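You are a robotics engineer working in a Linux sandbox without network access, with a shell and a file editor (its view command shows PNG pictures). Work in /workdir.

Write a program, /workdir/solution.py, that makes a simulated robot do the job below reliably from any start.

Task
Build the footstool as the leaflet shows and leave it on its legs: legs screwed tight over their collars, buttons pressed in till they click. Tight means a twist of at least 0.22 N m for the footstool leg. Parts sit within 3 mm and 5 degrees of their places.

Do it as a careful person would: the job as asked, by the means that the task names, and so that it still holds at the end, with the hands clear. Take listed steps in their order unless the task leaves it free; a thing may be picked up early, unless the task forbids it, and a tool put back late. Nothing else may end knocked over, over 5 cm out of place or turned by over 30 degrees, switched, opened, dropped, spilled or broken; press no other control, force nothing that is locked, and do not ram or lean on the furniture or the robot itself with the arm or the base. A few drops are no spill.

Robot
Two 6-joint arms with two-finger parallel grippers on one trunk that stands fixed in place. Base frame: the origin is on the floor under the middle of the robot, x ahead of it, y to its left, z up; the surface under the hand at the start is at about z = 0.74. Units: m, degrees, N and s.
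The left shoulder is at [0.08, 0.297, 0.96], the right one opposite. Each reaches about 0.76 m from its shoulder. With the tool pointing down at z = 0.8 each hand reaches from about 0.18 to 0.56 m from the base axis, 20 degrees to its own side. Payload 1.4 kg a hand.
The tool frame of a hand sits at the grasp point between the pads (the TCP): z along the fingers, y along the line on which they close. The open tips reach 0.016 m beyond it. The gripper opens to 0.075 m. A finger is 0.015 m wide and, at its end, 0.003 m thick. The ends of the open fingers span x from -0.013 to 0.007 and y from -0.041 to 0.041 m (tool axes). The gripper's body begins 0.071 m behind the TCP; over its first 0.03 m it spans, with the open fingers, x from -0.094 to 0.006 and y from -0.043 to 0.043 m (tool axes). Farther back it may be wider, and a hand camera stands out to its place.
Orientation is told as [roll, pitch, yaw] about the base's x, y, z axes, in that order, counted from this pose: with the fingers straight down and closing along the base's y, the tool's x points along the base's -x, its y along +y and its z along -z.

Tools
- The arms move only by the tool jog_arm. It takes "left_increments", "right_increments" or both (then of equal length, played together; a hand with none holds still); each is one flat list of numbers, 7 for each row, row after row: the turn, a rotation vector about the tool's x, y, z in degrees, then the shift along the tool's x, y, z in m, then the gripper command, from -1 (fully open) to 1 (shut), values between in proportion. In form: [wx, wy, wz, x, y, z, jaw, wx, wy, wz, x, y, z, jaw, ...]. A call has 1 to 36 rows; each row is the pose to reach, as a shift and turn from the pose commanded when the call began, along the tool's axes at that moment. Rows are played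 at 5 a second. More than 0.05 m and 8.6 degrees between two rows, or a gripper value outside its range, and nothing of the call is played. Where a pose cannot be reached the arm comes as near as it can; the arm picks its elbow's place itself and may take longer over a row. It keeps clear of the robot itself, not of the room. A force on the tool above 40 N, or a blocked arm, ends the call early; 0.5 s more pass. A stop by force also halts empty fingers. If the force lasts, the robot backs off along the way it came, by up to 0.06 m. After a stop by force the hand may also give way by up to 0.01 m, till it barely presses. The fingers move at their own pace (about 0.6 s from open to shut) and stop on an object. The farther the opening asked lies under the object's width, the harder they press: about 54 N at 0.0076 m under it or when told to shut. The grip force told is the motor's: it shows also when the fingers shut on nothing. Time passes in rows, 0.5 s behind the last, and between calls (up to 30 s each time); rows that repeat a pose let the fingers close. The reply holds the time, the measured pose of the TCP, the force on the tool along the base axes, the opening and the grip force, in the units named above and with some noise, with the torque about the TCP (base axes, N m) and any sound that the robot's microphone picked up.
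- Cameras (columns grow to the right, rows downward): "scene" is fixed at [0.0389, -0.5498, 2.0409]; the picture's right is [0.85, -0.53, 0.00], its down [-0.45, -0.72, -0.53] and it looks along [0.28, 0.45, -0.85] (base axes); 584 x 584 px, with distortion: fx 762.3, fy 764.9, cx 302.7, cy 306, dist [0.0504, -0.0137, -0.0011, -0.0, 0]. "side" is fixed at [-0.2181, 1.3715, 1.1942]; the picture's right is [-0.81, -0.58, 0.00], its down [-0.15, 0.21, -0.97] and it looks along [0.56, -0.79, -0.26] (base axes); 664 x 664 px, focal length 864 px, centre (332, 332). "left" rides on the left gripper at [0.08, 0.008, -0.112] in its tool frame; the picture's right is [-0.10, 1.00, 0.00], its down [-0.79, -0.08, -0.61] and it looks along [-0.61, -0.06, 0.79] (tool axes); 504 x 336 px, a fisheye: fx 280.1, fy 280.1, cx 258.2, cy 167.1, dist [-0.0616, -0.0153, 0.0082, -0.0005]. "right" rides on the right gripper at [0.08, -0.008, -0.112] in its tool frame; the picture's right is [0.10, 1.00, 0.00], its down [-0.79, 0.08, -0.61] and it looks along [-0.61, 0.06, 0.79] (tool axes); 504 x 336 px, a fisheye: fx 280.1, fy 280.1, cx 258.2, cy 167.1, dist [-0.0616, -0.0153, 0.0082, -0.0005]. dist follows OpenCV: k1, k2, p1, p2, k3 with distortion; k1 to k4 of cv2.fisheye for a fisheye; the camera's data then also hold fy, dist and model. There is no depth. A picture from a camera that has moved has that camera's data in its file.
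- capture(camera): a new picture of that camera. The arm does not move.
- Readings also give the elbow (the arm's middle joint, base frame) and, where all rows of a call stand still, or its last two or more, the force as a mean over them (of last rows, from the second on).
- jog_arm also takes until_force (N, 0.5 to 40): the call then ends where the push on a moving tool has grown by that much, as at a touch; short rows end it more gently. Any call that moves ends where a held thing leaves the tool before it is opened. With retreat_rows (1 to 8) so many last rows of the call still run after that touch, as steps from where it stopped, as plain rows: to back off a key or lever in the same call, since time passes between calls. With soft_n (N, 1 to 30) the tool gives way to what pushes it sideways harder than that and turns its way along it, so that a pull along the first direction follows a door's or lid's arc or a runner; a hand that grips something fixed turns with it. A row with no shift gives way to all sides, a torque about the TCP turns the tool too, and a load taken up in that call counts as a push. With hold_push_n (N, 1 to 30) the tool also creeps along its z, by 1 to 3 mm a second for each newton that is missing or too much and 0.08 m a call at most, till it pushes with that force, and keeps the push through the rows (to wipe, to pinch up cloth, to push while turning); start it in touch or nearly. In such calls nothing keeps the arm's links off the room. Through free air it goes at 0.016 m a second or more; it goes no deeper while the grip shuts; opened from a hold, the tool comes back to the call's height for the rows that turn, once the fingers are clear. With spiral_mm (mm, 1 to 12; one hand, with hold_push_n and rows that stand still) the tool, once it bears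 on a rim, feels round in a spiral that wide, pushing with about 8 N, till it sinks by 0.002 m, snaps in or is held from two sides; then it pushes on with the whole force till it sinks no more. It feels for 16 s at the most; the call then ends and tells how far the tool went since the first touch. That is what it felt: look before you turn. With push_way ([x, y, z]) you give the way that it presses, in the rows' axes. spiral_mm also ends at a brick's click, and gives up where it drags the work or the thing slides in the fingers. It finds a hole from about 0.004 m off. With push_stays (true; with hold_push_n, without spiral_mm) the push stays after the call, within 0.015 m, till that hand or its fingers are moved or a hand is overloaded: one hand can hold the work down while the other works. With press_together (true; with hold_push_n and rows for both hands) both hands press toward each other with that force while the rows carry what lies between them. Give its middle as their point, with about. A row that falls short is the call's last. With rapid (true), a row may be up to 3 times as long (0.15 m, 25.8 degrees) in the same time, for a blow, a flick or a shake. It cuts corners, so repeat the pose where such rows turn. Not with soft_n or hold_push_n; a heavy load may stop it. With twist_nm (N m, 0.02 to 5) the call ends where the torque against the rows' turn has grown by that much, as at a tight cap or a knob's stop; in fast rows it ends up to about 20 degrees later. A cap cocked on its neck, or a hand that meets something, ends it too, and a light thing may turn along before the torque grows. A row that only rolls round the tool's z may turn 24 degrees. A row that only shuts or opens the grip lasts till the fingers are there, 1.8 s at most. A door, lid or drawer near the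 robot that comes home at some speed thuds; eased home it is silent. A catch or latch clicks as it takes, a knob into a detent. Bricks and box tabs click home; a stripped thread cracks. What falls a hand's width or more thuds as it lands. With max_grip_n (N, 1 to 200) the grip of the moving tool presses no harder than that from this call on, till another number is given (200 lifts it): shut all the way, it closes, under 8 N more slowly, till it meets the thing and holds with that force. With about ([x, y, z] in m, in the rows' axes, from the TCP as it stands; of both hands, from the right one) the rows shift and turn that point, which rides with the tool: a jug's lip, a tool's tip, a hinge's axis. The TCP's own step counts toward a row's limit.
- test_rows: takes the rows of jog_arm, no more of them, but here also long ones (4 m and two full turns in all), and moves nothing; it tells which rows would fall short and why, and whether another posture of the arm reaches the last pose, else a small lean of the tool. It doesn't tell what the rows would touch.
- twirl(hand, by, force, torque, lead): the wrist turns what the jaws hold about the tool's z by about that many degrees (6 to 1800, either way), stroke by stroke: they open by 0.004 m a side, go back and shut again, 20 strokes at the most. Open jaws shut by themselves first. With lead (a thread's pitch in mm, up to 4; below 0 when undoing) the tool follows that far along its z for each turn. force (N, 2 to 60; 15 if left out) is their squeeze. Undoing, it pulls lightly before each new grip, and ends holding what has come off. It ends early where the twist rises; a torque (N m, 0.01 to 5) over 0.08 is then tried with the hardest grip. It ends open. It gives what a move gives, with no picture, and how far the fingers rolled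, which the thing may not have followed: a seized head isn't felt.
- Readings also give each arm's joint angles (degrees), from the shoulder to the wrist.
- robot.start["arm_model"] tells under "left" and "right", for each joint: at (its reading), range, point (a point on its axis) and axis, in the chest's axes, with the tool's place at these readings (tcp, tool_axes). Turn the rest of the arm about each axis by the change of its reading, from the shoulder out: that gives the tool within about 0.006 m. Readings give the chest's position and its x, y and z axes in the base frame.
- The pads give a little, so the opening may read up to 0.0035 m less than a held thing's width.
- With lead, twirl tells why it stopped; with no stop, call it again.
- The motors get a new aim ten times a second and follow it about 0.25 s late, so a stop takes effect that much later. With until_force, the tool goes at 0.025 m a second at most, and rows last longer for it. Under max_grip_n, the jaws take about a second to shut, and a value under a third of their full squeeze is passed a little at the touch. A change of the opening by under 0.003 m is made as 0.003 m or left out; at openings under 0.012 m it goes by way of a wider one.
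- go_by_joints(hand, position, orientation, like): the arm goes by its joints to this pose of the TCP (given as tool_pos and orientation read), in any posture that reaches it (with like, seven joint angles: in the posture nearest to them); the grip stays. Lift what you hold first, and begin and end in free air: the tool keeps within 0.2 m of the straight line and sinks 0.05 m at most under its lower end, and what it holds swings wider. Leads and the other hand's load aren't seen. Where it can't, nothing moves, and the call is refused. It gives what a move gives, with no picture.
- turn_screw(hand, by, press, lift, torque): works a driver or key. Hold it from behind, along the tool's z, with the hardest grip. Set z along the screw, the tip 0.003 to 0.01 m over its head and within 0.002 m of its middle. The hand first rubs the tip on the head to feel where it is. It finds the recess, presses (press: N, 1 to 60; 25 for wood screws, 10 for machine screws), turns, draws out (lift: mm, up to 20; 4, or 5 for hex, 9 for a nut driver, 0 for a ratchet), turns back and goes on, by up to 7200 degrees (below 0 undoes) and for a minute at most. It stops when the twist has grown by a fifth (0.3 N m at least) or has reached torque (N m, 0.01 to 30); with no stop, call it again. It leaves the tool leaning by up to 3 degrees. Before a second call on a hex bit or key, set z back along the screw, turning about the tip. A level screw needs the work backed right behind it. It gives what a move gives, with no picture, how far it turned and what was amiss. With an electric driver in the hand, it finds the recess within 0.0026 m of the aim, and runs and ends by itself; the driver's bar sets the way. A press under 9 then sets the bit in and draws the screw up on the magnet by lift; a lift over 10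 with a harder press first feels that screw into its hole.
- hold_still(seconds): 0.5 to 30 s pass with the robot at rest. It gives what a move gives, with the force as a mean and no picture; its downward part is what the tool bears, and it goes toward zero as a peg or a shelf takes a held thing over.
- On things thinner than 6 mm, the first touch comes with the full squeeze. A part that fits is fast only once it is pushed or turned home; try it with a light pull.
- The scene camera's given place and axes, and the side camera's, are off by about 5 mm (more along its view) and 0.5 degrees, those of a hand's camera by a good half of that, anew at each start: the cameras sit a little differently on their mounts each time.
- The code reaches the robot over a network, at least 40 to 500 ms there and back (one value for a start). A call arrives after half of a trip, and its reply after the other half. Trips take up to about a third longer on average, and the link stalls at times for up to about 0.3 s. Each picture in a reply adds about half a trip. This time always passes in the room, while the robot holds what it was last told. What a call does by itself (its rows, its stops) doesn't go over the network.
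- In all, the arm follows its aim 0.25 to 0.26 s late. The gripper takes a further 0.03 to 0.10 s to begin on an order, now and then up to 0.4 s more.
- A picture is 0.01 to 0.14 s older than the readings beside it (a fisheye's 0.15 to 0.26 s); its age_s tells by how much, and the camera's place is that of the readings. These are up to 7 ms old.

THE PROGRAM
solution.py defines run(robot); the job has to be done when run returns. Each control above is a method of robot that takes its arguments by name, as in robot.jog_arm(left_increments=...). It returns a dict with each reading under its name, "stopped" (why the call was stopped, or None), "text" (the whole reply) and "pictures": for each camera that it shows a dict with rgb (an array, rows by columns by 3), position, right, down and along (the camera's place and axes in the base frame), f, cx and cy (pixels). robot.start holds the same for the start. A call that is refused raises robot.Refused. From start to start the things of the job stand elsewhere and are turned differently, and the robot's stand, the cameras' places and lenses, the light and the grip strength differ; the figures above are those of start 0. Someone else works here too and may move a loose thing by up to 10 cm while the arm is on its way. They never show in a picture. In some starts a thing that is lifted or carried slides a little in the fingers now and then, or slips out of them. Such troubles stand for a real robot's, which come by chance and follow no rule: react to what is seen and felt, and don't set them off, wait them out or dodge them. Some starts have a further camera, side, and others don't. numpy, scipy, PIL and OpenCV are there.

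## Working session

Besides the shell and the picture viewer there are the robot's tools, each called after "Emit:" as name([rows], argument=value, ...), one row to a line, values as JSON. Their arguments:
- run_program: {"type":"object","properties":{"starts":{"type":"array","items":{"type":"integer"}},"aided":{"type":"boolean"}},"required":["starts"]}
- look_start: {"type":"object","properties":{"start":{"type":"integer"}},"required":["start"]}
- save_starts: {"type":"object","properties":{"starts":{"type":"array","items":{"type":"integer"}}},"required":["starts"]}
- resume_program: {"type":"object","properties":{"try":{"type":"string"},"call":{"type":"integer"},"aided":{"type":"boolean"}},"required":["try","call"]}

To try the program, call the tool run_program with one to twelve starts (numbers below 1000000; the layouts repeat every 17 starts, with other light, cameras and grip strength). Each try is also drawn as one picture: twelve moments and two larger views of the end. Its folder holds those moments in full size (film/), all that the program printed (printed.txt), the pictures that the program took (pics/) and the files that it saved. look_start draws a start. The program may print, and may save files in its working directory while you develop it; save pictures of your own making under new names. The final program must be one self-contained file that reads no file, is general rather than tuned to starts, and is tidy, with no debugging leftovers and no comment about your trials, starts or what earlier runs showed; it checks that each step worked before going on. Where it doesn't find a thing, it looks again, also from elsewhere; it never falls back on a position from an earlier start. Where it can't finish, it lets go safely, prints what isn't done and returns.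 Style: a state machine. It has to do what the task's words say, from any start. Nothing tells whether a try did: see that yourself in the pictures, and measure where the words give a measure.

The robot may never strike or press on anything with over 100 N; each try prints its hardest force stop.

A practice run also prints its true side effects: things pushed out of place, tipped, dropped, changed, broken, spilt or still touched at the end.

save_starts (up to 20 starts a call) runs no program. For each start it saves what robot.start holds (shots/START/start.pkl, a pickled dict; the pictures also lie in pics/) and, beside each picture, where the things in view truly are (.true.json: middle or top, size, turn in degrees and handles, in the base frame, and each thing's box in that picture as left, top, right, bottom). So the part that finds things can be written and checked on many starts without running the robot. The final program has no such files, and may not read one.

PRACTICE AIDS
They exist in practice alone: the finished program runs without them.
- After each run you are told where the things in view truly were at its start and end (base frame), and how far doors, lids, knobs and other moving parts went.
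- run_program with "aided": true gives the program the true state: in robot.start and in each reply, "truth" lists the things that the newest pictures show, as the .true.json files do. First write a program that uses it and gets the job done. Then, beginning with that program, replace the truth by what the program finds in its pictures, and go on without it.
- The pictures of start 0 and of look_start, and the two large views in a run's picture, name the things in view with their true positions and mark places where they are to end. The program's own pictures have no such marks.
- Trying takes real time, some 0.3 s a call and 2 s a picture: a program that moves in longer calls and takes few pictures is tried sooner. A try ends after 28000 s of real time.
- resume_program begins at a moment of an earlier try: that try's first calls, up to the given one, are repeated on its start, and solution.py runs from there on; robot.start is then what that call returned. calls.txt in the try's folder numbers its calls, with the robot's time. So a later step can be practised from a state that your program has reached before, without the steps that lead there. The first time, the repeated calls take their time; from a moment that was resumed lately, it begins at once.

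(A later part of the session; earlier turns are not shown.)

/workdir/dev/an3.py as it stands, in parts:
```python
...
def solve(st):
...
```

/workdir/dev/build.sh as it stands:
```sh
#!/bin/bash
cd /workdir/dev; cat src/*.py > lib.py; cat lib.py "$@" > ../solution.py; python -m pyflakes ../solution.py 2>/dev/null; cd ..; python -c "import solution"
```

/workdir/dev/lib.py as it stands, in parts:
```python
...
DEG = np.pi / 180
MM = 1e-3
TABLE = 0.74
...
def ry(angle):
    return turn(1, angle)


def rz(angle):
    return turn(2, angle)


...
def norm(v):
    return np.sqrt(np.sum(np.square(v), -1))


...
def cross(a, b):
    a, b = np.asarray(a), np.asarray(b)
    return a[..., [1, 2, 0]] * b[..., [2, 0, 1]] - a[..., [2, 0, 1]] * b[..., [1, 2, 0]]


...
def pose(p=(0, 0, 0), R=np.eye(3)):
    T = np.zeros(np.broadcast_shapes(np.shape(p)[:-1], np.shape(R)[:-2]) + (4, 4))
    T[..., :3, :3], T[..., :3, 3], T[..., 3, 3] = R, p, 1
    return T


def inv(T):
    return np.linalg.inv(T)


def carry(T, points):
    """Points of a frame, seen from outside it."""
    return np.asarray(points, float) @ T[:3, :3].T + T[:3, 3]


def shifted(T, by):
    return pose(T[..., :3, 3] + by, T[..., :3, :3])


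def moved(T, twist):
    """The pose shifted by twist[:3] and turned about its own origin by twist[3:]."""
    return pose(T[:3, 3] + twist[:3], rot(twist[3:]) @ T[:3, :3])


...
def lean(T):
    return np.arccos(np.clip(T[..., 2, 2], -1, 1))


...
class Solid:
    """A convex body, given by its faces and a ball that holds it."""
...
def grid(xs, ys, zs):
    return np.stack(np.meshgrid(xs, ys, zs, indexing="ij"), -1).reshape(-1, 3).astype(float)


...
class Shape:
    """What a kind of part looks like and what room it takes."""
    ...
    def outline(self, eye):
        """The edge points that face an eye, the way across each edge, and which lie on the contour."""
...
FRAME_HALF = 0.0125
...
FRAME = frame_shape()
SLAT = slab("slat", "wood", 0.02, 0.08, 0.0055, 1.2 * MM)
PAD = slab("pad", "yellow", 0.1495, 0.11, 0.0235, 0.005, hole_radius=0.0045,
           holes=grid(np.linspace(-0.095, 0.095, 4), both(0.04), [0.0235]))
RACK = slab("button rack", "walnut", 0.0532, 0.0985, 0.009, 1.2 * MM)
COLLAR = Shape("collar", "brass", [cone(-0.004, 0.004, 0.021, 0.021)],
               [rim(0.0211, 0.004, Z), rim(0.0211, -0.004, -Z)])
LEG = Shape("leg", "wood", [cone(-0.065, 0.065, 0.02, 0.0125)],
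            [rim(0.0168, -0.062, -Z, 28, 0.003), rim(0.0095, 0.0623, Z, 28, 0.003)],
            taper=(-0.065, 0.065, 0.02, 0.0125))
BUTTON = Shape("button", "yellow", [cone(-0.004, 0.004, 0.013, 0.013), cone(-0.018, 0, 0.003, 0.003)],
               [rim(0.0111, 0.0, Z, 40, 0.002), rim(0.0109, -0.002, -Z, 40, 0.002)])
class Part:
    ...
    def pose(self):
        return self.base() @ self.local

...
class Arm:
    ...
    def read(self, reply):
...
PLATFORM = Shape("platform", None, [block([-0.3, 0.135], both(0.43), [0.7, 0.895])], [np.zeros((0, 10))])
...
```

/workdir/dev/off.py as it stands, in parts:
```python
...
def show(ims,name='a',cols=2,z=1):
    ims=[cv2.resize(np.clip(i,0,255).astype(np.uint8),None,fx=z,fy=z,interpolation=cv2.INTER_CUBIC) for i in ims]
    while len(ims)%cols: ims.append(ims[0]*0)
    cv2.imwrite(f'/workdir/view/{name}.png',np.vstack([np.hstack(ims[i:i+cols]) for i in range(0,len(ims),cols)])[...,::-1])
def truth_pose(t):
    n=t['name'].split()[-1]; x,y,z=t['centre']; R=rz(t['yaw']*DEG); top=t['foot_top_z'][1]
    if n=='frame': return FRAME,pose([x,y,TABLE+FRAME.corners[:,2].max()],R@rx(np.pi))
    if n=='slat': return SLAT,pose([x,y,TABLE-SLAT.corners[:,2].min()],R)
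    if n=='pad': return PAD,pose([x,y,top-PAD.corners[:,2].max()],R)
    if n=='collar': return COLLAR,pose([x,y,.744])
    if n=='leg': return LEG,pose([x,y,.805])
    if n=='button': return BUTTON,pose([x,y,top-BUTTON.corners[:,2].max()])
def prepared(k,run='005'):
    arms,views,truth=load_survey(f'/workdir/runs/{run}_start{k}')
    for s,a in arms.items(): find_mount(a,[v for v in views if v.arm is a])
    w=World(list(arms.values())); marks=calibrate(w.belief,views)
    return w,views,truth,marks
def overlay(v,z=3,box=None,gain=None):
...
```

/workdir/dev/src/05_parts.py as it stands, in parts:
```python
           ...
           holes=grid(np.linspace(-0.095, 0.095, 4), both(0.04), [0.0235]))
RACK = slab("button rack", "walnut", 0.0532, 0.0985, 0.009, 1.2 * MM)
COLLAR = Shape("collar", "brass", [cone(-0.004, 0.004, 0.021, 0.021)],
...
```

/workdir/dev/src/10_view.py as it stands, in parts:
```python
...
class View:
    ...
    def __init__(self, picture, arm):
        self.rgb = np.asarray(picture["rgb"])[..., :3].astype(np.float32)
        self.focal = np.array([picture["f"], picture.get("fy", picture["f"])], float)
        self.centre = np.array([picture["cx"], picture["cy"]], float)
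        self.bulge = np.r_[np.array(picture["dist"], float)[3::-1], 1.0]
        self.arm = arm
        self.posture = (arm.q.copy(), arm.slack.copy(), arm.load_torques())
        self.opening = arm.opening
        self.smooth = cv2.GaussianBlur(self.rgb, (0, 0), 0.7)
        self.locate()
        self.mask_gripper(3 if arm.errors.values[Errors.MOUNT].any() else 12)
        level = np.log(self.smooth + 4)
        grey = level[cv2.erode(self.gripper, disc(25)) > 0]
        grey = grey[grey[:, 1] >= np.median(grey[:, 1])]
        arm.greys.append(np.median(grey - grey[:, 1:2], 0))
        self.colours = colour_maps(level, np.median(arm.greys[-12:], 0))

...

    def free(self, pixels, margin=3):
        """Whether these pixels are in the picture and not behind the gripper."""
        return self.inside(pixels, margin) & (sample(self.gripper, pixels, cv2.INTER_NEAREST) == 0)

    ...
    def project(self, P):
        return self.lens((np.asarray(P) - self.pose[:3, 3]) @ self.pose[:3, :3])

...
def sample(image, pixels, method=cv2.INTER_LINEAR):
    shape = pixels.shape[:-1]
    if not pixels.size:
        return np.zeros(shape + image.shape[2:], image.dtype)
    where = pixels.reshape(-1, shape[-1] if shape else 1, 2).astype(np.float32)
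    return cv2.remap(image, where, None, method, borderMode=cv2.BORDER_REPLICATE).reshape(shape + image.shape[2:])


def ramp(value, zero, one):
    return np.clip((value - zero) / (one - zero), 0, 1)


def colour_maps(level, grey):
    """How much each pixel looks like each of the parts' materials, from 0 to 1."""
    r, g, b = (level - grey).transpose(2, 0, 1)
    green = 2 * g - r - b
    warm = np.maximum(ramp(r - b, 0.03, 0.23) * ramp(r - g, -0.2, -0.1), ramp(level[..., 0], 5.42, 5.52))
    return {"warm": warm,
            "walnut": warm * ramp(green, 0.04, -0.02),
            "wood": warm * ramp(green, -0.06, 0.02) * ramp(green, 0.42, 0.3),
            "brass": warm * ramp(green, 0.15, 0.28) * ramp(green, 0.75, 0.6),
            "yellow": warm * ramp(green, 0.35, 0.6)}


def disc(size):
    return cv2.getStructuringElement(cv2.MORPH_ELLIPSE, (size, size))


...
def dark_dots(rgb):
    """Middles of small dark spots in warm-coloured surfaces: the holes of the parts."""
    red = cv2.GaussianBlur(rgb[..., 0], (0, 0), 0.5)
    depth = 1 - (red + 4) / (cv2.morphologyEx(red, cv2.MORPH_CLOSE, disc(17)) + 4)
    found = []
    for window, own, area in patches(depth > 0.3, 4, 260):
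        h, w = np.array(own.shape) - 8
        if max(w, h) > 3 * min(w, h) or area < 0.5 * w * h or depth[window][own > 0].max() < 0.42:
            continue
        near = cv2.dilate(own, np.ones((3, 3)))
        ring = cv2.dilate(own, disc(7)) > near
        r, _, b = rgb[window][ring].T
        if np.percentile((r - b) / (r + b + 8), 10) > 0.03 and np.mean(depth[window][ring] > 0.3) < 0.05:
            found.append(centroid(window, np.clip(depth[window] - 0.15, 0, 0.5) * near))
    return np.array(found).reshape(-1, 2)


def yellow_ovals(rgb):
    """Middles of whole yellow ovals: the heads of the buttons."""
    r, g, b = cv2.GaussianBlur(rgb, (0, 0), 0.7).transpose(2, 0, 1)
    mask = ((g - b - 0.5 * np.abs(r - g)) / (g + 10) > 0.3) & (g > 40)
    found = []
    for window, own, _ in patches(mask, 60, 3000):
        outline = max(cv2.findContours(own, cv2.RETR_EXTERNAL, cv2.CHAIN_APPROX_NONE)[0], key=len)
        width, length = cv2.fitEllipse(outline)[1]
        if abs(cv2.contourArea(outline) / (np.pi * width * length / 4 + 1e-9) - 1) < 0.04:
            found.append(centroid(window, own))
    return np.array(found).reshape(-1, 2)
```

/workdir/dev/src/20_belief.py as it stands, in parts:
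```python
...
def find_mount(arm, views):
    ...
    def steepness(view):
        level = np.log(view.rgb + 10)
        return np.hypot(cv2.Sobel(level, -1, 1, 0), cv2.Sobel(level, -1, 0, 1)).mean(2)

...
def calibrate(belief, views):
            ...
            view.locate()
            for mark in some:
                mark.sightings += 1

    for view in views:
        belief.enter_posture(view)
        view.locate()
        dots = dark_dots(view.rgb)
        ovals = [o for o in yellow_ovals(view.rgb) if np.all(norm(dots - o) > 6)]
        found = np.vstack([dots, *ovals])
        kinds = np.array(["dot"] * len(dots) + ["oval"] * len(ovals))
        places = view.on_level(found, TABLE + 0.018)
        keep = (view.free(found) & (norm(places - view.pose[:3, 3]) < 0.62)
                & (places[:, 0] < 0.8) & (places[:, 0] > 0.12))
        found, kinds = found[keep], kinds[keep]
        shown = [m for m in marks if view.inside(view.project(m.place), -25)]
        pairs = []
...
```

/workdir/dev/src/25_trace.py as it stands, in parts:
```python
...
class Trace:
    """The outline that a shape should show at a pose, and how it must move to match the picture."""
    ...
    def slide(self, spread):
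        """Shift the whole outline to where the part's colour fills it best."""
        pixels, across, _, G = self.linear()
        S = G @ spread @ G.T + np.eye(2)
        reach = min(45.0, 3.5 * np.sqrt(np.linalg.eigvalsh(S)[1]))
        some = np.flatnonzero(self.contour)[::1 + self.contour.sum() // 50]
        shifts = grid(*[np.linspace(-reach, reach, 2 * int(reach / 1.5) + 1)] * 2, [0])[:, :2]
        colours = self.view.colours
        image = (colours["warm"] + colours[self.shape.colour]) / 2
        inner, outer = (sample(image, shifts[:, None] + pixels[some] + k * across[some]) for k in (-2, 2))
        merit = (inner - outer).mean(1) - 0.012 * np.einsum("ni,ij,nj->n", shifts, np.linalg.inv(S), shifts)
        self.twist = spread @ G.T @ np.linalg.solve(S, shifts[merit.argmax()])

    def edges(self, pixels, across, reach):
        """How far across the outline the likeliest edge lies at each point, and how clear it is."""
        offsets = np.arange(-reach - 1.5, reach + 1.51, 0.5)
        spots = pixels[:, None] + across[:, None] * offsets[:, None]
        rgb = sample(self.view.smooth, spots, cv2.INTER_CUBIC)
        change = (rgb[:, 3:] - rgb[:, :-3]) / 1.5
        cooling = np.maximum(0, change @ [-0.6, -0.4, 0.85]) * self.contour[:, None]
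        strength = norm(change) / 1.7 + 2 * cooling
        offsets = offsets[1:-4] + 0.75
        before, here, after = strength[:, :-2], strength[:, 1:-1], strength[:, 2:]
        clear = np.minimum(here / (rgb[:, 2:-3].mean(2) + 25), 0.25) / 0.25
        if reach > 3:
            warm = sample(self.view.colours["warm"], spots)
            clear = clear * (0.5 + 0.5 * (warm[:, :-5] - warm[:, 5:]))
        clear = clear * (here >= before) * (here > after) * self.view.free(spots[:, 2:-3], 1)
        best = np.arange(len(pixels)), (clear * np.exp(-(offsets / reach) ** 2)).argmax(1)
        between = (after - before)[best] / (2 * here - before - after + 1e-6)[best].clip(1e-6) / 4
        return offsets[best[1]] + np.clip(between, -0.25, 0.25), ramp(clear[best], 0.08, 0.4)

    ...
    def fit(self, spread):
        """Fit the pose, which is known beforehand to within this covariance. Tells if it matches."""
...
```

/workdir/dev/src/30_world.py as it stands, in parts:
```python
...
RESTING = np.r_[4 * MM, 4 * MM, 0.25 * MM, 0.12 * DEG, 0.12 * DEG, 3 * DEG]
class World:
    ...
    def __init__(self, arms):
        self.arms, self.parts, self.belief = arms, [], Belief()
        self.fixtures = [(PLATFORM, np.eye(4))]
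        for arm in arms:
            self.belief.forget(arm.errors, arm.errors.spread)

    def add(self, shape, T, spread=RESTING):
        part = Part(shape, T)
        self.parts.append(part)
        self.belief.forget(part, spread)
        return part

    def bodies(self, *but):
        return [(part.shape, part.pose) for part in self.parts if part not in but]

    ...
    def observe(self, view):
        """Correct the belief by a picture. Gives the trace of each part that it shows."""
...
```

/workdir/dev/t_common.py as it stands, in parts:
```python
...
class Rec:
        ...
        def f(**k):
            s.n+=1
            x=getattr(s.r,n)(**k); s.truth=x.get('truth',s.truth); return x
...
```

View /workdir/view/a.png

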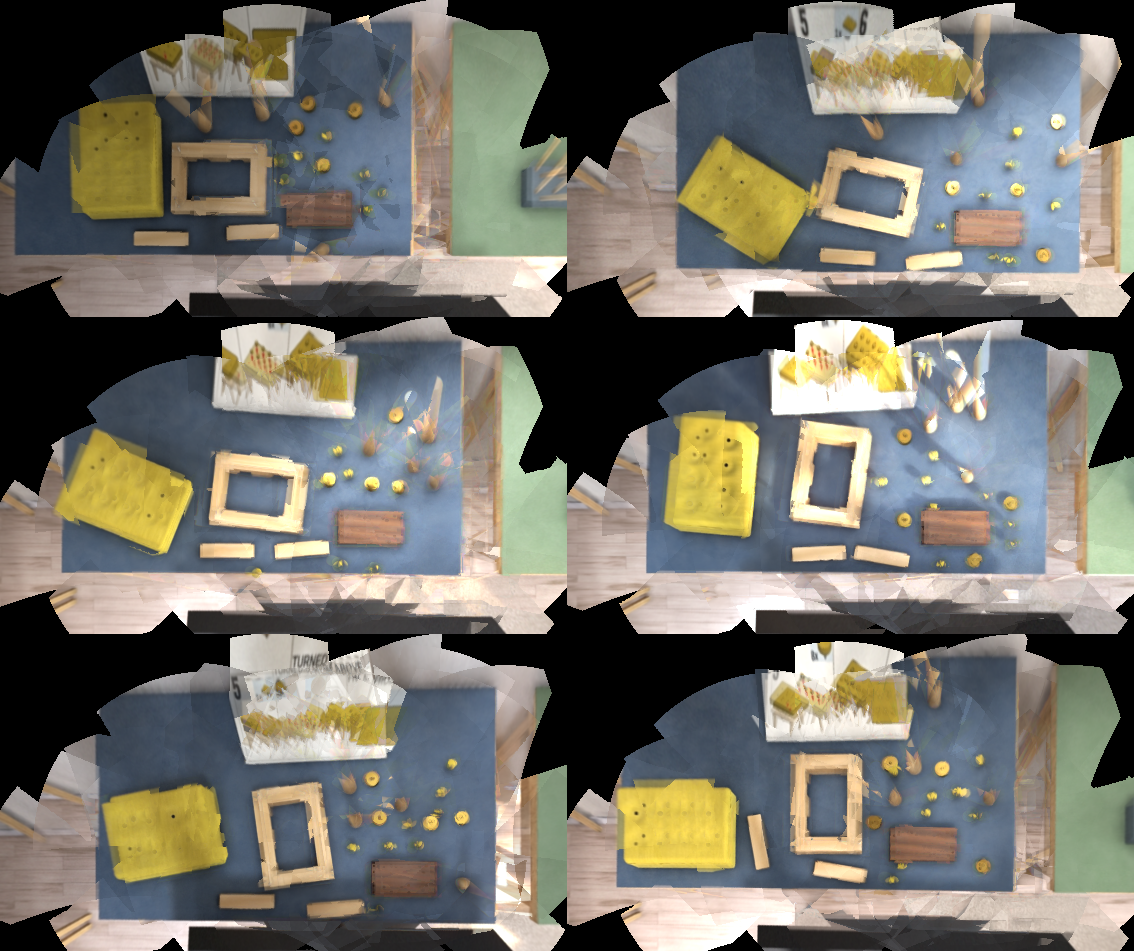

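```bash
cd /workdir && python - <<'E'
import re
p='dev/src/10_view.py'; s=open(p).read()
s=s.replace('''np.asarray(picture["rgb"])[..., :3].astype(np.float32)''','''np.asarray(picture["rgb"])[..., :3].astype(np.uint8)''')
s=s.replace("cv2.GaussianBlur(self.rgb, (0, 0), 0.7)","cv2.GaussianBlur(np.float32(self.rgb), (0, 0), 0.7)")
s=s.replace('''    def free(self, pixels, margin=3):''','''    def shows(self, colour, pixels):
        return sample(self.colours[colour], pixels) / np.float32(255)

    def free(self, pixels, margin=3):''')
s=s.replace('''materials, from 0 to 1."""''','''materials, from 0 to 255."""''')
s=s.replace('''    return {"warm": warm,''','''    maps = {"warm": warm,
            "table": ramp(b - r, 0.08, 0.2) * ramp(b - g, 0, 0.08),''')
s=s.replace('''ramp(green, 0.35, 0.6)}
''','''ramp(green, 0.35, 0.6)}
    return {name: np.uint8(255 * share) for name, share in maps.items()}
''')
s=s.replace("red = cv2.GaussianBlur(rgb[..., 0], (0, 0), 0.5)","rgb = np.float32(rgb)\n    red = cv2.GaussianBlur(rgb[..., 0], (0, 0), 0.5)")
s=s.replace("r, g, b = cv2.GaussianBlur(rgb, (0, 0), 0.7).transpose(2, 0, 1)","r, g, b = rgb.transpose(2, 0, 1)")
open(p,'w').write(s)
p='dev/src/20_belief.py'; s=open(p).read()
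s=s.replace("np.log(view.rgb + 10)","np.log(np.float32(view.rgb) + 10)").replace("yellow_ovals(view.rgb)","yellow_ovals(view.smooth)")
open(p,'w').write(s)
p='dev/src/25_trace.py'; s=open(p).read()
s=s.replace('''(colours["warm"] + colours[self.shape.colour]) / 2''','''(np.float32(colours["warm"]) + colours[self.shape.colour]) / 510''')
s=s.replace('''sample(self.view.colours["warm"], ''','''self.view.shows("warm", ''')
open(p,'w').write(s)
E
cat > dev/src/35_search.py <<'E'


# ---------------------------------------------------------------- finding things

CELL = 0.003
CHART = grid(0.08 + CELL * np.arange(312), -0.75 + CELL * np.arange(600), [TABLE]).reshape(312, 600, 3)
ASKEW = np.r_[[4 * MM] * 3, [12 * DEG] * 3]
KIT = {FRAME: 1, PAD: 1, RACK: 1, LEG: 4, SLAT: 2, BUTTON: 8, COLLAR: 4}


class Lie:
    """A way for a part to lie on the table, with the levels at which its cross-sections are looked for."""

    def __init__(self, shape, tilt, height, levels, headings=(0,), spread=RESTING):
        self.shape, self.levels, self.spread = shape, levels, spread
        self.poses = pose(height * Z, rz(np.array(headings) * DEG) @ ry(tilt * DEG))

    def stencil(self, T, level):
        """Weights that are high where a colour fills the cross-section and not what surrounds it."""
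        half = int((self.shape.radius + 0.012) / CELL)
        steps = CELL * np.arange(-half, half + 1)
        inside = self.shape.distance(carry(inv(T), grid(steps, steps, [level]))) < -0.5 * MM
        inside = np.uint8(inside.reshape(len(steps), -1))
        around = cv2.dilate(inside, disc(9)) - cv2.dilate(inside, disc(3))
        return np.float32(inside / inside.sum() - around / around.sum())


HALF_TURN, FULL_TURN = np.arange(0, 180, 5), np.arange(0, 360, 10)
LIES = (Lie(FRAME, 180, FRAME_HALF, [0.02], HALF_TURN),
        Lie(PAD, 0, 0.0305, [0.045], HALF_TURN, RESTING + 1.5 * MM * np.eye(6)[2]),
        Lie(RACK, 0, 0.009, [0.014], HALF_TURN),
        Lie(LEG, 0, 0.065, [0.012, 0.06, 0.12]),
        Lie(SLAT, 0, 0.0055, [0.008], HALF_TURN),
        Lie(LEG, 93.3, 0.0162, [0.016], FULL_TURN, RESTING * [1, 1, 2, 4, 4, 2]),
        Lie(COLLAR, 0, 0.004, [0.006]),
        Lie(BUTTON, 0, 0.018, [0.018]),
        Lie(BUTTON, 0, 0.026, [0.026]),
        Lie(BUTTON, 47, 0.0135, [0.0135], np.arange(0, 360, 45), RESTING * [1, 1, 3, 12, 12, 6]),
        Lie(BUTTON, 180, 0.004, [0.004], spread=RESTING * [1, 1, 3, 30, 30, 1]),
        Lie(BUTTON, 0, 0.018, [0.018], spread=ASKEW),
        Lie(COLLAR, 0, 0.004, [0.006]))


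def prism(outline, low, high):
    """An upright body on the convex hull of points on the table."""
    corners = cv2.convexHull(np.float32(outline[:, :2]))
    corners = np.pad(cv2.approxPolyDP(corners, 0.004, True)[:, 0], ((0, 0), (0, 1)))
    normals = cross(np.roll(corners, -1, 0) - corners, Z)
    return Solid(np.vstack([corners + low * Z, corners + high * Z]), np.vstack([normals, Z, -Z]))


def obstacle(solid):
    return Shape("obstacle", None, [solid], [np.zeros((0, 10))]), np.eye(4)


class Search:
    """Finds things by laying pictures over one another, as if seen from above."""

    def __init__(self, world, views):
        self.world, self.views = world, views

    def spread_out(self, level):
        """For each view, the pixels of the chart's cells at a level, and how well it sees them."""
        coarse = cv2.resize(CHART, None, fx=0.25, fy=0.25) + level * Z
        for view in self.views:
            data = np.dstack([view.project(coarse), norm(coarse - view.pose[:3, 3])])
            data = cv2.resize(np.float32(data), None, fx=4, fy=4)
            pixels, distance = data[..., :2], data[..., 2]
            yield view, pixels, view.free(pixels) * (distance < 0.65) * (0.3 / distance) ** 2

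    def covered(self, view):
        """The pixels that known parts account for."""
        mask = np.zeros_like(view.gripper)
        for part in self.world.parts:
            for solid in part.shape.solids:
                corners = carry(part.pose, solid.corners)
                pixels = view.project((corners + corners[:, None]).reshape(-1, 3) / 2 if len(corners) < 9 else corners)
                if view.inside(pixels, -80).any():
                    cv2.fillConvexPoly(mask, cv2.convexHull(np.int32(pixels.round())), 1)
        return cv2.dilate(mask, disc(5))

    def layer(self, colour, level, covered):
        total, weights = 0.02, 0.1
        for view, pixels, weight in self.spread_out(level):
            weight = weight * (sample(covered[view], pixels, cv2.INTER_NEAREST) == 0)
            total = total + weight * (view.shows("warm", pixels) + view.shows(colour, pixels)) / 2
            weights = weights + weight
        return np.float32(total / weights)

    def bare_table(self):
        votes = sum((weight > 0) * view.shows("table", pixels) for view, pixels, weight in self.spread_out(0))
        bare = cv2.morphologyEx(np.uint8(votes > 0.9), cv2.MORPH_OPEN, disc(5))
        _, labels, stats, _ = cv2.connectedComponentsWithStats(bare)
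        return bare, labels == 1 + stats[1:, cv2.CC_STAT_AREA].argmax()

    def find_table(self):
        self.world.table = prism(CHART[self.bare_table()[1]], 0, 2)

    def find_fixtures(self):
        """Whatever else covers a good piece of the table, like the leaflet, is kept clear of."""
        cells = CHART.reshape(-1, 3)
        unknown = (self.bare_table()[0].ravel() == 0) & (self.world.table.distance(cells) < 0)
        for shape, T in self.world.bodies():
            unknown[unknown] = shape.distance(carry(inv(T), cells[unknown])) > 0.02
        unknown = cv2.morphologyEx(np.uint8(unknown.reshape(CHART.shape[:2])), cv2.MORPH_OPEN, np.ones((19, 19)))
        count, labels = cv2.connectedComponents(unknown)
        for label in range(1, count):
            solid = prism(CHART[labels == label], TABLE - 0.05, TABLE + 0.3)
            if all(solid.distance(part.place) > 0 for part in self.world.parts):
                self.world.fixtures.append(obstacle(solid))

    def confirm(self, shape, T, spread):
        """Fit a part that is thought to lie here to the views that show it best. Gives its match and pose."""
        others = self.world.bodies()
        ranks = []
        for view in self.views:
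            distance = norm(T[:3, 3] - view.pose[:3, 3])
            if distance < 0.6 + shape.radius and view.inside(view.project(T[:3, 3]), -1000 * shape.radius):
                share = Trace(view, shape, T, others).share
                ranks += [(share / distance, view)] * int(share > 0.3)
        P, own, matches = np.diag(spread ** 2), np.diag(np.repeat([1.0 * MM, 0.3 * DEG], 3) ** 2), []
        for _, view in sorted(ranks, key=lambda rank: -rank[0])[:4]:
            trace = Trace(view, shape, T, others)
            if trace.fit(P + own):
                H = trace.rows
                S = H @ (P + own) @ H.T + np.eye(6)
                gain = np.linalg.solve(S, H @ P).T
                T, P = moved(T, gain @ trace.misfit), P - gain @ H @ P
                trace.match -= 0.005 * trace.misfit @ np.linalg.solve(S, trace.misfit)
            matches.append(trace.match)
        return (sum(matches) + 0.15) / (len(matches) + 0.3), T

    def is_free(self, shape, T):
        """Whether a part could be here: on the table, and not within something else."""
        bodies = self.world.bodies() + self.world.fixtures
        return (self.world.table.distance(T[:3, 3]) < 0
                and all(other.distance(carry(inv(at), T[:3, 3])) > -4 * MM * (other is not shape)
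                        for other, at in bodies))

    def find(self, lies):
        """Enter the parts of the kit that are missing from the world and show in the views."""
        found = []
        for lie in lies:
            shape = lie.shape
            if not self.world.missing(shape):
                continue
            covered = {view: self.covered(view) for view in self.views}
            layers = [self.layer(shape.colour, level, covered) for level in lie.levels]
            merit, which = np.zeros(CHART.shape[:2]), np.zeros(CHART.shape[:2], int)
            for i, T in enumerate(lie.poses):
                T = pose(T[:3, 3]) if shape is BUTTON else T
                fill = np.mean([cv2.filter2D(layer, -1, lie.stencil(T, level))
                                for layer, level in zip(layers, lie.levels)], 0)
                merit, which = np.maximum(merit, fill), np.where(fill > merit, i, which)
            for _ in range(self.world.missing(shape) + 6):
                cell = np.unravel_index(merit.argmax(), merit.shape)
                if merit[cell] < 0.22 or not self.world.missing(shape):
                    break
                guesses = shifted(lie.poses if shape is BUTTON else lie.poses[[which[cell]]], CHART[cell])
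                if self.is_free(shape, guesses[0]):
                    match, T = max((self.confirm(shape, T, lie.spread) for T in guesses), key=lambda fit: fit[0])
                    print("  find", shape.name, "tilt %d" % (lean(T) / DEG), T[:3, 3] / MM, "merit %.2f match %.2f" % (merit[cell], match))  # DEV
                    if match > 0.66 and self.is_free(shape, T):
                        found.append(self.world.add(shape, T, lie.spread))
                merit[norm(CHART - CHART[cell]) < min(0.03, shape.radius)] = 0
        return found
E
python - <<'E'
p='/workdir/dev/src/30_world.py'; s=open(p).read()
s=s.replace('''    def bodies(self, *but):''','''    def of(self, shape):
        return [part for part in self.parts if part.shape is shape]

    def missing(self, shape):
        return KIT[shape] - len(self.of(shape))

    def bodies(self, *but):''')
s=s.replace('''        self.fixtures = [(PLATFORM''','''        self.table = None
        self.fixtures = [(PLATFORM''')
open(p,'w').write(s)
E
cat > dev/tdet.py <<'E'
from off import *
import io,contextlib
for k in map(int,sys.argv[2:]):
    w,views,truth,marks=prepared(k); t=time.time()
    b=io.StringIO()
    with contextlib.redirect_stdout(b):
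        s=Search(w,views); s.find_table(); s.find(LIES[:3]); s.find_fixtures(); s.find(LIES)
    t=time.time()-t
    L=b.getvalue().splitlines()
    for v in views: w.observe(v)
    e=[(min([norm((p.place-x['centre'])[:2]) for p in w.of(truth_pose(x)[0])]+[1])/MM,x['name']) for x in truth]
    print(k,'%.1fs'%t,'missing',{sh.name:w.missing(sh) for sh in KIT if w.missing(sh)},'fix',[(f.corners.min(0)[:2],f.corners.max(0)[:2]) for f,_ in w.fixtures[1:]],'worst',max(e))
    print('\n'.join(l for l in L if float(l.split()[-1])<float(sys.argv[1])))
E
dev/build.sh && python dev/tdet.py 2 7
```

```text
7 8.4s missing {} fix [(array([ 0.7 , -0.07]), array([0.92, 0.36]))] worst (np.float64(3.6681181437638295), 'footstool leg')
  find frame tilt 179 [464.23 222.57 752.55] merit 0.56 match 0.89
  find pad tilt 0 [445.05 597.15 770.52] merit 0.56 match 0.88
  find button rack tilt 0 [ 370.03 -109.78  748.71] merit 0.86 match 0.52
  find button rack tilt 0 [ 367.74 -113.5   748.92] merit 0.67 match 0.66
  find leg tilt 0 [ 601.13 -103.4   805.28] merit 0.53 match 0.85
  find leg tilt 0 [ 499.67 -296.4   805.39] merit 0.53 match 0.88
  find leg tilt 0 [ 547.83 -233.01  805.44] merit 0.48 match 0.91
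  find leg tilt 0 [ 639.66 -281.76  805.27] merit 0.47 match 0.90
  find slat tilt 0 [299.2  319.41 745.56] merit 0.91 match 0.87
  find slat tilt 0 [303.58  96.74 745.77] merit 0.88 match 0.92
  find collar tilt 0 [ 700.08 -187.46  744.09] merit 0.85 match 0.95
  find collar tilt 0 [ 497.32 -114.35  744.28] merit 0.70 match 0.82
  find collar tilt 0 [510.77  13.8  744.1 ] merit 0.69 match 0.80
  find collar tilt 0 [ 487.75 -192.92  744.07] merit 0.66 match 0.61
  find collar tilt 0 [599. -15. 744.] merit 0.36 match 0.29
  find collar tilt 0 [530. -48. 744.] merit 0.34 match 0.26
  find collar tilt 0 [263. -21. 744.] merit 0.31 match 0.22
  find collar tilt 0 [238.32 218.08 744.  ] merit 0.29 match 0.40
  find button tilt 0 [588.06 -14.87 758.1 ] merit 0.86 match 0.94
  find button tilt 0 [522.65 -46.01 758.15] merit 0.86 match 0.90
  find button tilt 0 [264.62 -20.21 758.26] merit 0.83 match 0.93
  find button tilt 0 [ 251.22 -123.32  758.22] merit 0.74 match 0.88
  find button tilt 0 [239.15 225.81 758.02] merit 0.69 match 0.93
  find button tilt 0 [ 471.94 -190.91  758.03] merit 0.44 match 0.53
  find button tilt 0 [500.72  19.17 758.14] merit 0.44 match 0.59
  find button tilt 0 [ 489.9  -101.22  758.08] merit 0.37 match 0.58
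  find button tilt 0 [ 472.12 -189.08  757.99] merit 0.36 match 0.50
  find button tilt 0 [ 481.19 -209.89  758.08] merit 0.31 match 0.51
  find button tilt 0 [497.53  18.   766.16] merit 0.61 match 0.83
  find button tilt 0 [ 472.73 -195.75  766.2 ] merit 0.58 match 0.65
  find button tilt 0 [ 491.88 -115.03  766.05] merit 0.44 match 0.69
  find button tilt 46 [ 477.63 -205.12  753.33] merit 0.40 match 0.55
  find button tilt 46 [ 471.55 -188.57  753.54] merit 0.38 match 0.54
  find button tilt 46 [ 498.76 -188.87  753.97] merit 0.32 match 0.56
  find button tilt 178 [ 472.14 -184.32  744.31] merit 0.35 match 0.33
  find button tilt 180 [ 500. -189.  744.] merit 0.27 match 0.44
  find button tilt 5 [ 472.69 -197.68  771.64] merit 0.44 match 0.84
  find collar tilt 0 [ 487.82 -192.85  744.06] merit 0.83 match 0.75
```

```bash
cd /workdir && cat >> dev/off.py <<'E'
def detected(k):
    import io,contextlib
    w,views,truth,marks=prepared(k)
    with contextlib.redirect_stdout(io.StringIO()):
        s=Search(w,views); s.find_table(); s.find(LIES[:3]); s.find_fixtures(); s.find(LIES)
    for v in views: w.observe(v)
    return w,views,truth
def crops(views,p,n=3,half=40,z=4):
    out=[]
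    for v in sorted(views,key=lambda v:norm(v.pose[:3,3]-p)+9*(not v.free(v.project(p[None]),20)[0]))[:n]:
        u=v.project(p).astype(int); im=np.pad(overlay(v,z),((half*z,)*2,(half*z,)*2,(0,0)))
        out.append(im[u[1]*z:(u[1]+2*half)*z,u[0]*z:(u[0]+2*half)*z])
    return out
E
cat > dev/tmp.py <<'E'
from off import *
w,views,truth=detected(7)
ims=[]
for p in ([.49,-.19,.76],[.5,-.115,.76],[.51,.015,.76]): ims+=crops(views,np.array(p),4,35,4)
ims+=crops(views,w.of(RACK)[0].place,4,140,1)
show(ims,cols=4)
E
python dev/tmp.py
```

```text
(no output)
```

View /workdir/view/a.png

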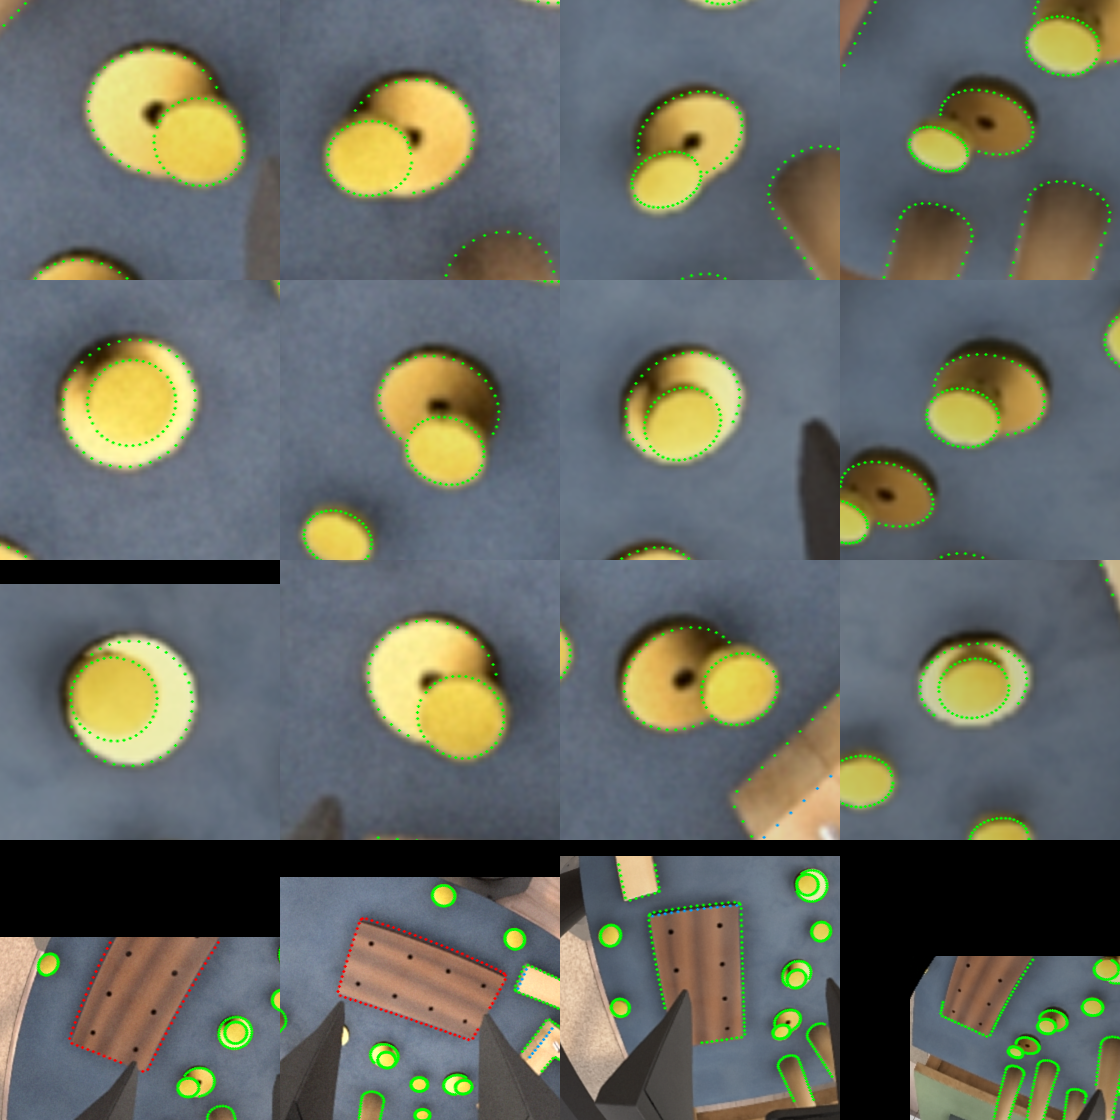

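```bash
cd /workdir && cat > dev/tmp.py <<'E'
from off import *
for k in (0,2,3,6,7,8,10,11,12,13,14,16):
    w,views,truth,marks=prepared(k)
    s=Search(w,views); s.find_table()
    tot=0;ws=.1
    for v,u,wt in s.spread_out(.018): tot=tot+wt*v.shows('walnut',u); ws=ws+wt
    L=tot/ws*(w.table.distance(CHART+.01*Z)<0)
    m=cv2.morphologyEx(np.uint8(L>.6),cv2.MORPH_OPEN,np.ones((7,7)))
    print(k,[(np.array(cv2.minAreaRect(c)[1])*3+3).round() for c in cv2.findContours(m,0,1)[0]],np.median(L[m>0]),w.table.corners.min(0),w.table.corners.max(0))
E
python dev/tmp.py
```

```text
0 [array([102., 198.])] 0.975402 [ 0.23 -0.23  0.  ] [0.94 0.95 2.  ]
2 [array([105., 198.])] 0.9747857 [ 0.3  -0.29  0.  ] [0.99 0.9  2.  ]
3 [array([105., 198.])] 0.97153246 [ 0.18 -0.54  0.  ] [0.9  0.67 2.  ]
6 [array([105., 201.])] 0.96784073 [ 0.19 -0.58  0.  ] [0.9  0.62 2.  ]
7 [array([102., 201.])] 0.9749042 [ 0.23 -0.39  0.  ] [0.93 0.81 2.  ]
8 [array([204., 105.])] 0.97091883 [ 0.28 -0.5   0.  ] [1.01 0.72 2.  ]
10 [array([102., 201.])] 0.97444224 [ 0.23 -0.44  0.  ] [0.94 0.76 2.  ]
11 [array([102., 204.])] 0.9746435 [ 0.13 -0.4   0.  ] [0.84 0.8  2.  ]
12 [array([105., 201.])] 0.97350305 [ 0.22 -0.43  0.  ] [0.94 0.77 2.  ]
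13 [array([102., 198.])] 0.9682245 [ 0.13 -0.48  0.  ] [0.84 0.71 2.  ]
14 [array([102., 201.])] 0.9742018 [ 0.23 -0.49  0.  ] [0.94 0.72 2.  ]
16 [array([105., 201.])] 0.97544754 [ 0.23 -0.34  0.  ] [0.93 0.85 2.  ]
```

```bash
cd /workdir && python - <<'E'
p='dev/src/05_parts.py'; s=open(p).read()
s=s.replace('0.0532, 0.0985, 0.009','0.0512, 0.0997, 0.009')
open(p,'w').write(s)
p='dev/src/35_search.py'; s=open(p).read()
a=s.index('        Lie(COLLAR, 0, 0.004, [0.006]),'); b=s.index('def prism')
s=s[:a]+'''        Lie(BUTTON, 0, 0.018, [0.018]),
        Lie(COLLAR, 0, 0.004, [0.006]),
        Lie(BUTTON, 47, 0.0135, [0.0135], np.arange(0, 360, 45), RESTING * [1, 1, 3, 12, 12, 6]),
        Lie(BUTTON, 180, 0.004, [0.004], spread=RESTING * [1, 1, 3, 30, 30, 1]),
        Lie(BUTTON, 0, 0.024, [0.024], spread=ASKEW),
        Lie(COLLAR, 0, 0.004, [0.006]))


'''+s[b:]
s=s.replace("def find(self, lies):","def find(self, lies, least=0.65):").replace("match > 0.66","match > least")
open(p,'w').write(s)
E
sed -i 's/s.find(LIES)$/s.find(LIES,.76); s.find(LIES,.62)/' dev/tdet.py dev/off.py
sed -i 's/if float(l.split()\[-1\])<float(sys.argv\[1\])/if .58<float(l.split()[-1])<float(sys.argv[1]) or ("button t" in l and "tilt 0" not in l and .58<float(l.split()[-1]))/' dev/tdet.py
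dev/build.sh && (python dev/tdet.py .8 0 2 3 6 7 8 > /tmp/a & python dev/tdet.py .8 10 11 12 13 14 16 > /tmp/b; wait; cat /tmp/a /tmp/b)
```

```text
0 7.3s missing {} fix [(array([0.71, 0.12]), array([0.92, 0.58]))] worst (np.float64(4.238835712081602), 'footstool button')
  find button tilt 0 [488.32  33.27 758.12] merit 0.51 match 0.63
  find button tilt 46 [489.02  40.7  753.76] merit 0.32 match 0.64
  find button tilt 7 [485.15  30.63 769.51] merit 0.52 match 0.81
2 8.0s missing {} fix [(array([0.75, 0.17]), array([0.97, 0.62]))] worst (np.float64(13.511484873445607), 'footstool leg')
  find collar tilt 0 [ 490.01 -206.33  744.23] merit 0.69 match 0.76
  find button tilt 46 [ 482.28 -211.69  752.95] merit 0.36 match 0.59
  find button tilt 179 [948.08 303.6  743.89] merit 0.25 match 0.63
  find button tilt 5 [ 499.42 -194.46  770.72] merit 0.54 match 0.93
3 8.1s missing {'button': 1} fix [(array([ 0.66, -0.17]), array([0.9 , 0.26]))] worst (np.float64(5.7428419536412925), 'leg collar')
  find button tilt 0 [ 431.84 -349.04  758.12] merit 0.57 match 0.70
6 5.9s missing {} fix [(array([ 0.67, -0.21]), array([0.89, 0.22]))] worst (np.float64(13.889483350432203), 'leg collar')
  find button tilt 0 [ 371.56 -152.6   758.14] merit 0.52 match 0.77
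7 9.2s missing {} fix [(array([ 0.7 , -0.07]), array([0.92, 0.36]))] worst (np.float64(3.692925925514153), 'footstool button')
  find button rack tilt 0 [ 369.29 -107.65  749.16] merit 0.87 match 0.79
  find button tilt 0 [500.72  19.53 758.15] merit 0.56 match 0.69
  find button tilt 0 [ 494.73 -122.2   758.06] merit 0.32 match 0.63
  find collar tilt 0 [ 487.75 -192.92  744.07] merit 0.66 match 0.61
  find button tilt 47 [498.91  24.65 753.65] merit 0.32 match 0.61
  find button tilt 47 [ 490.13 -102.64  753.2 ] merit 0.28 match 0.62
  find button tilt 4 [496.32  17.34 769.33] merit 0.55 match 0.87
  find button tilt 5 [ 472.61 -197.58  771.99] merit 0.55 match 0.89
  find button tilt 6 [ 489.63 -110.71  771.41] merit 0.40 match 0.79
  find collar tilt 0 [ 487.87 -192.85  744.06] merit 0.83 match 0.73
  find collar tilt 0 [ 487.87 -192.85  744.06] merit 0.83 match 0.73
8 13.9s missing {'pad': 1} fix [(array([0.35, 0.34]), array([0.7 , 0.58])), (array([ 0.76, -0.11]), array([0.98, 0.32]))] worst (1000.0, 'footstool pad')
  find leg tilt 0 [ 612.16 -352.72  805.31] merit 0.50 match 0.76
  find leg tilt 0 [ 513.28 -439.48  805.15] merit 0.47 match 0.63
  find leg tilt 0 [ 616.74 -355.67  805.11] merit 0.33 match 0.74
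  find slat tilt 0 [349.67 243.37 744.95] merit 0.71 match 0.73
  find slat tilt 0 [352.85 230.19 745.55] merit 0.57 match 0.67
  find slat tilt 0 [349.19 257.92 745.36] merit 0.55 match 0.63
  find collar tilt 0 [ 715.86 -190.17  744.18] merit 0.72 match 0.67
  find collar tilt 0 [ 525.58 -339.87  744.23] merit 0.61 match 0.72
  find collar tilt 0 [ 515.89 -443.16  744.12] merit 0.31 match 0.63
  find collar tilt 0 [ 608.9  -351.21  744.  ] merit 0.29 match 0.69
  find button tilt 47 [ 690.84 -195.3   753.29] merit 0.34 match 0.61
  find button tilt 6 [ 561.86 -186.87  771.05] merit 0.75 match 0.93
  find button tilt 12 [ 505.68 -350.52  773.43] merit 0.53 match 0.82
  find collar tilt 0 [ 715.86 -190.17  744.18] merit 0.72 match 0.67
  find collar tilt 0 [ 515.89 -443.16  744.12] merit 0.31 match 0.63
  find collar tilt 0 [ 608.9  -351.21  744.  ] merit 0.29 match 0.69
  find leg tilt 0 [ 612.16 -352.72  805.31] merit 0.50 match 0.76
  find leg tilt 0 [ 513.28 -439.48  805.15] merit 0.47 match 0.63
  find slat tilt 0 [349.67 243.37 744.95] merit 0.71 match 0.73
  find collar tilt 0 [ 715.86 -190.17  744.18] merit 0.72 match 0.67
10 9.0s missing {'leg': 1} fix [(array([ 0.71, -0.04]), array([0.93, 0.4 ]))] worst (np.float64(76.39280274702352), 'footstool leg')
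  find leg tilt 0 [ 522.07 -197.55  805.12] merit 0.39 match 0.69
  find leg tilt 0 [669.57 -83.91 805.07] merit 0.36 match 0.65
  find leg tilt 0 [ 710.07 -234.13  805.14] merit 0.34 match 0.71
  find button tilt 44 [430.81 -94.34 753.71] merit 0.55 match 0.89
  find leg tilt 0 [ 521.97 -197.34  805.12] merit 0.40 match 0.69
  find leg tilt 0 [669.57 -83.91 805.07] merit 0.36 match 0.65
  find leg tilt 0 [ 710.07 -234.13  805.14] merit 0.34 match 0.71
11 8.3s missing {'slat': 1} fix [(array([0.14, 0.1 ]), array([0.2 , 0.17])), (array([0.14, 0.26]), array([0.2 , 0.39])), (array([0.57, 0.1 ]), array([0.84, 0.59]))] worst (np.float64(228.0032832536227), 'footstool slat')
  find button tilt 0 [ 449.79 -130.53  758.08] merit 0.57 match 0.63
  find button tilt 0 [ 449.43 -128.84  758.18] merit 0.31 match 0.61
  find collar tilt 0 [ 436.1  -127.    744.12] merit 0.73 match 0.77
  find button tilt 5 [ 447.27 -126.64  768.73] merit 0.61 match 0.90
12 7.5s missing {} fix [(array([0.69, 0.03]), array([0.93, 0.46]))] worst (np.float64(8.175387320045651), 'footstool pad')
  find pad tilt 0 [460.9  541.07 779.02] merit 0.53 match 0.79
  find button tilt 0 [ 743.39 -192.64  758.16] merit 0.78 match 0.75
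  find button tilt 0 [504.46  22.9  758.2 ] merit 0.55 match 0.69
  find button tilt 6 [ 739.9  -192.63  763.09] merit 0.71 match 0.95
  find button tilt 19 [503.14  24.25 765.14] merit 0.30 match 0.82
13 7.1s missing {} fix [(array([ 0.14, -0.01]), array([0.2 , 0.08])), (array([ 0.61, -0.15]), array([0.83, 0.27]))] worst (np.float64(4.764188704763099), 'leg collar')
  find button tilt 44 [ 463.05 -311.97  754.28] merit 0.68 match 0.83
14 6.0s missing {} fix [(array([ 0.71, -0.19]), array([0.94, 0.24])), (array([0.77, 0.39]), array([0.84, 0.65]))] worst (np.float64(6.071662858438845), 'footstool leg')
  find pad tilt 0 [600.64 498.53 773.85] merit 0.48 match 0.66
16 6.9s missing {} fix [(array([ 0.68, -0.02]), array([0.93, 0.41]))] worst (np.float64(12.756779633951995), 'footstool button')
  find button tilt 0 [308.36  -0.41 757.84] merit 0.68 match 0.62
  find button tilt 44 [305.72  -0.28 753.86] merit 0.71 match 0.95
```

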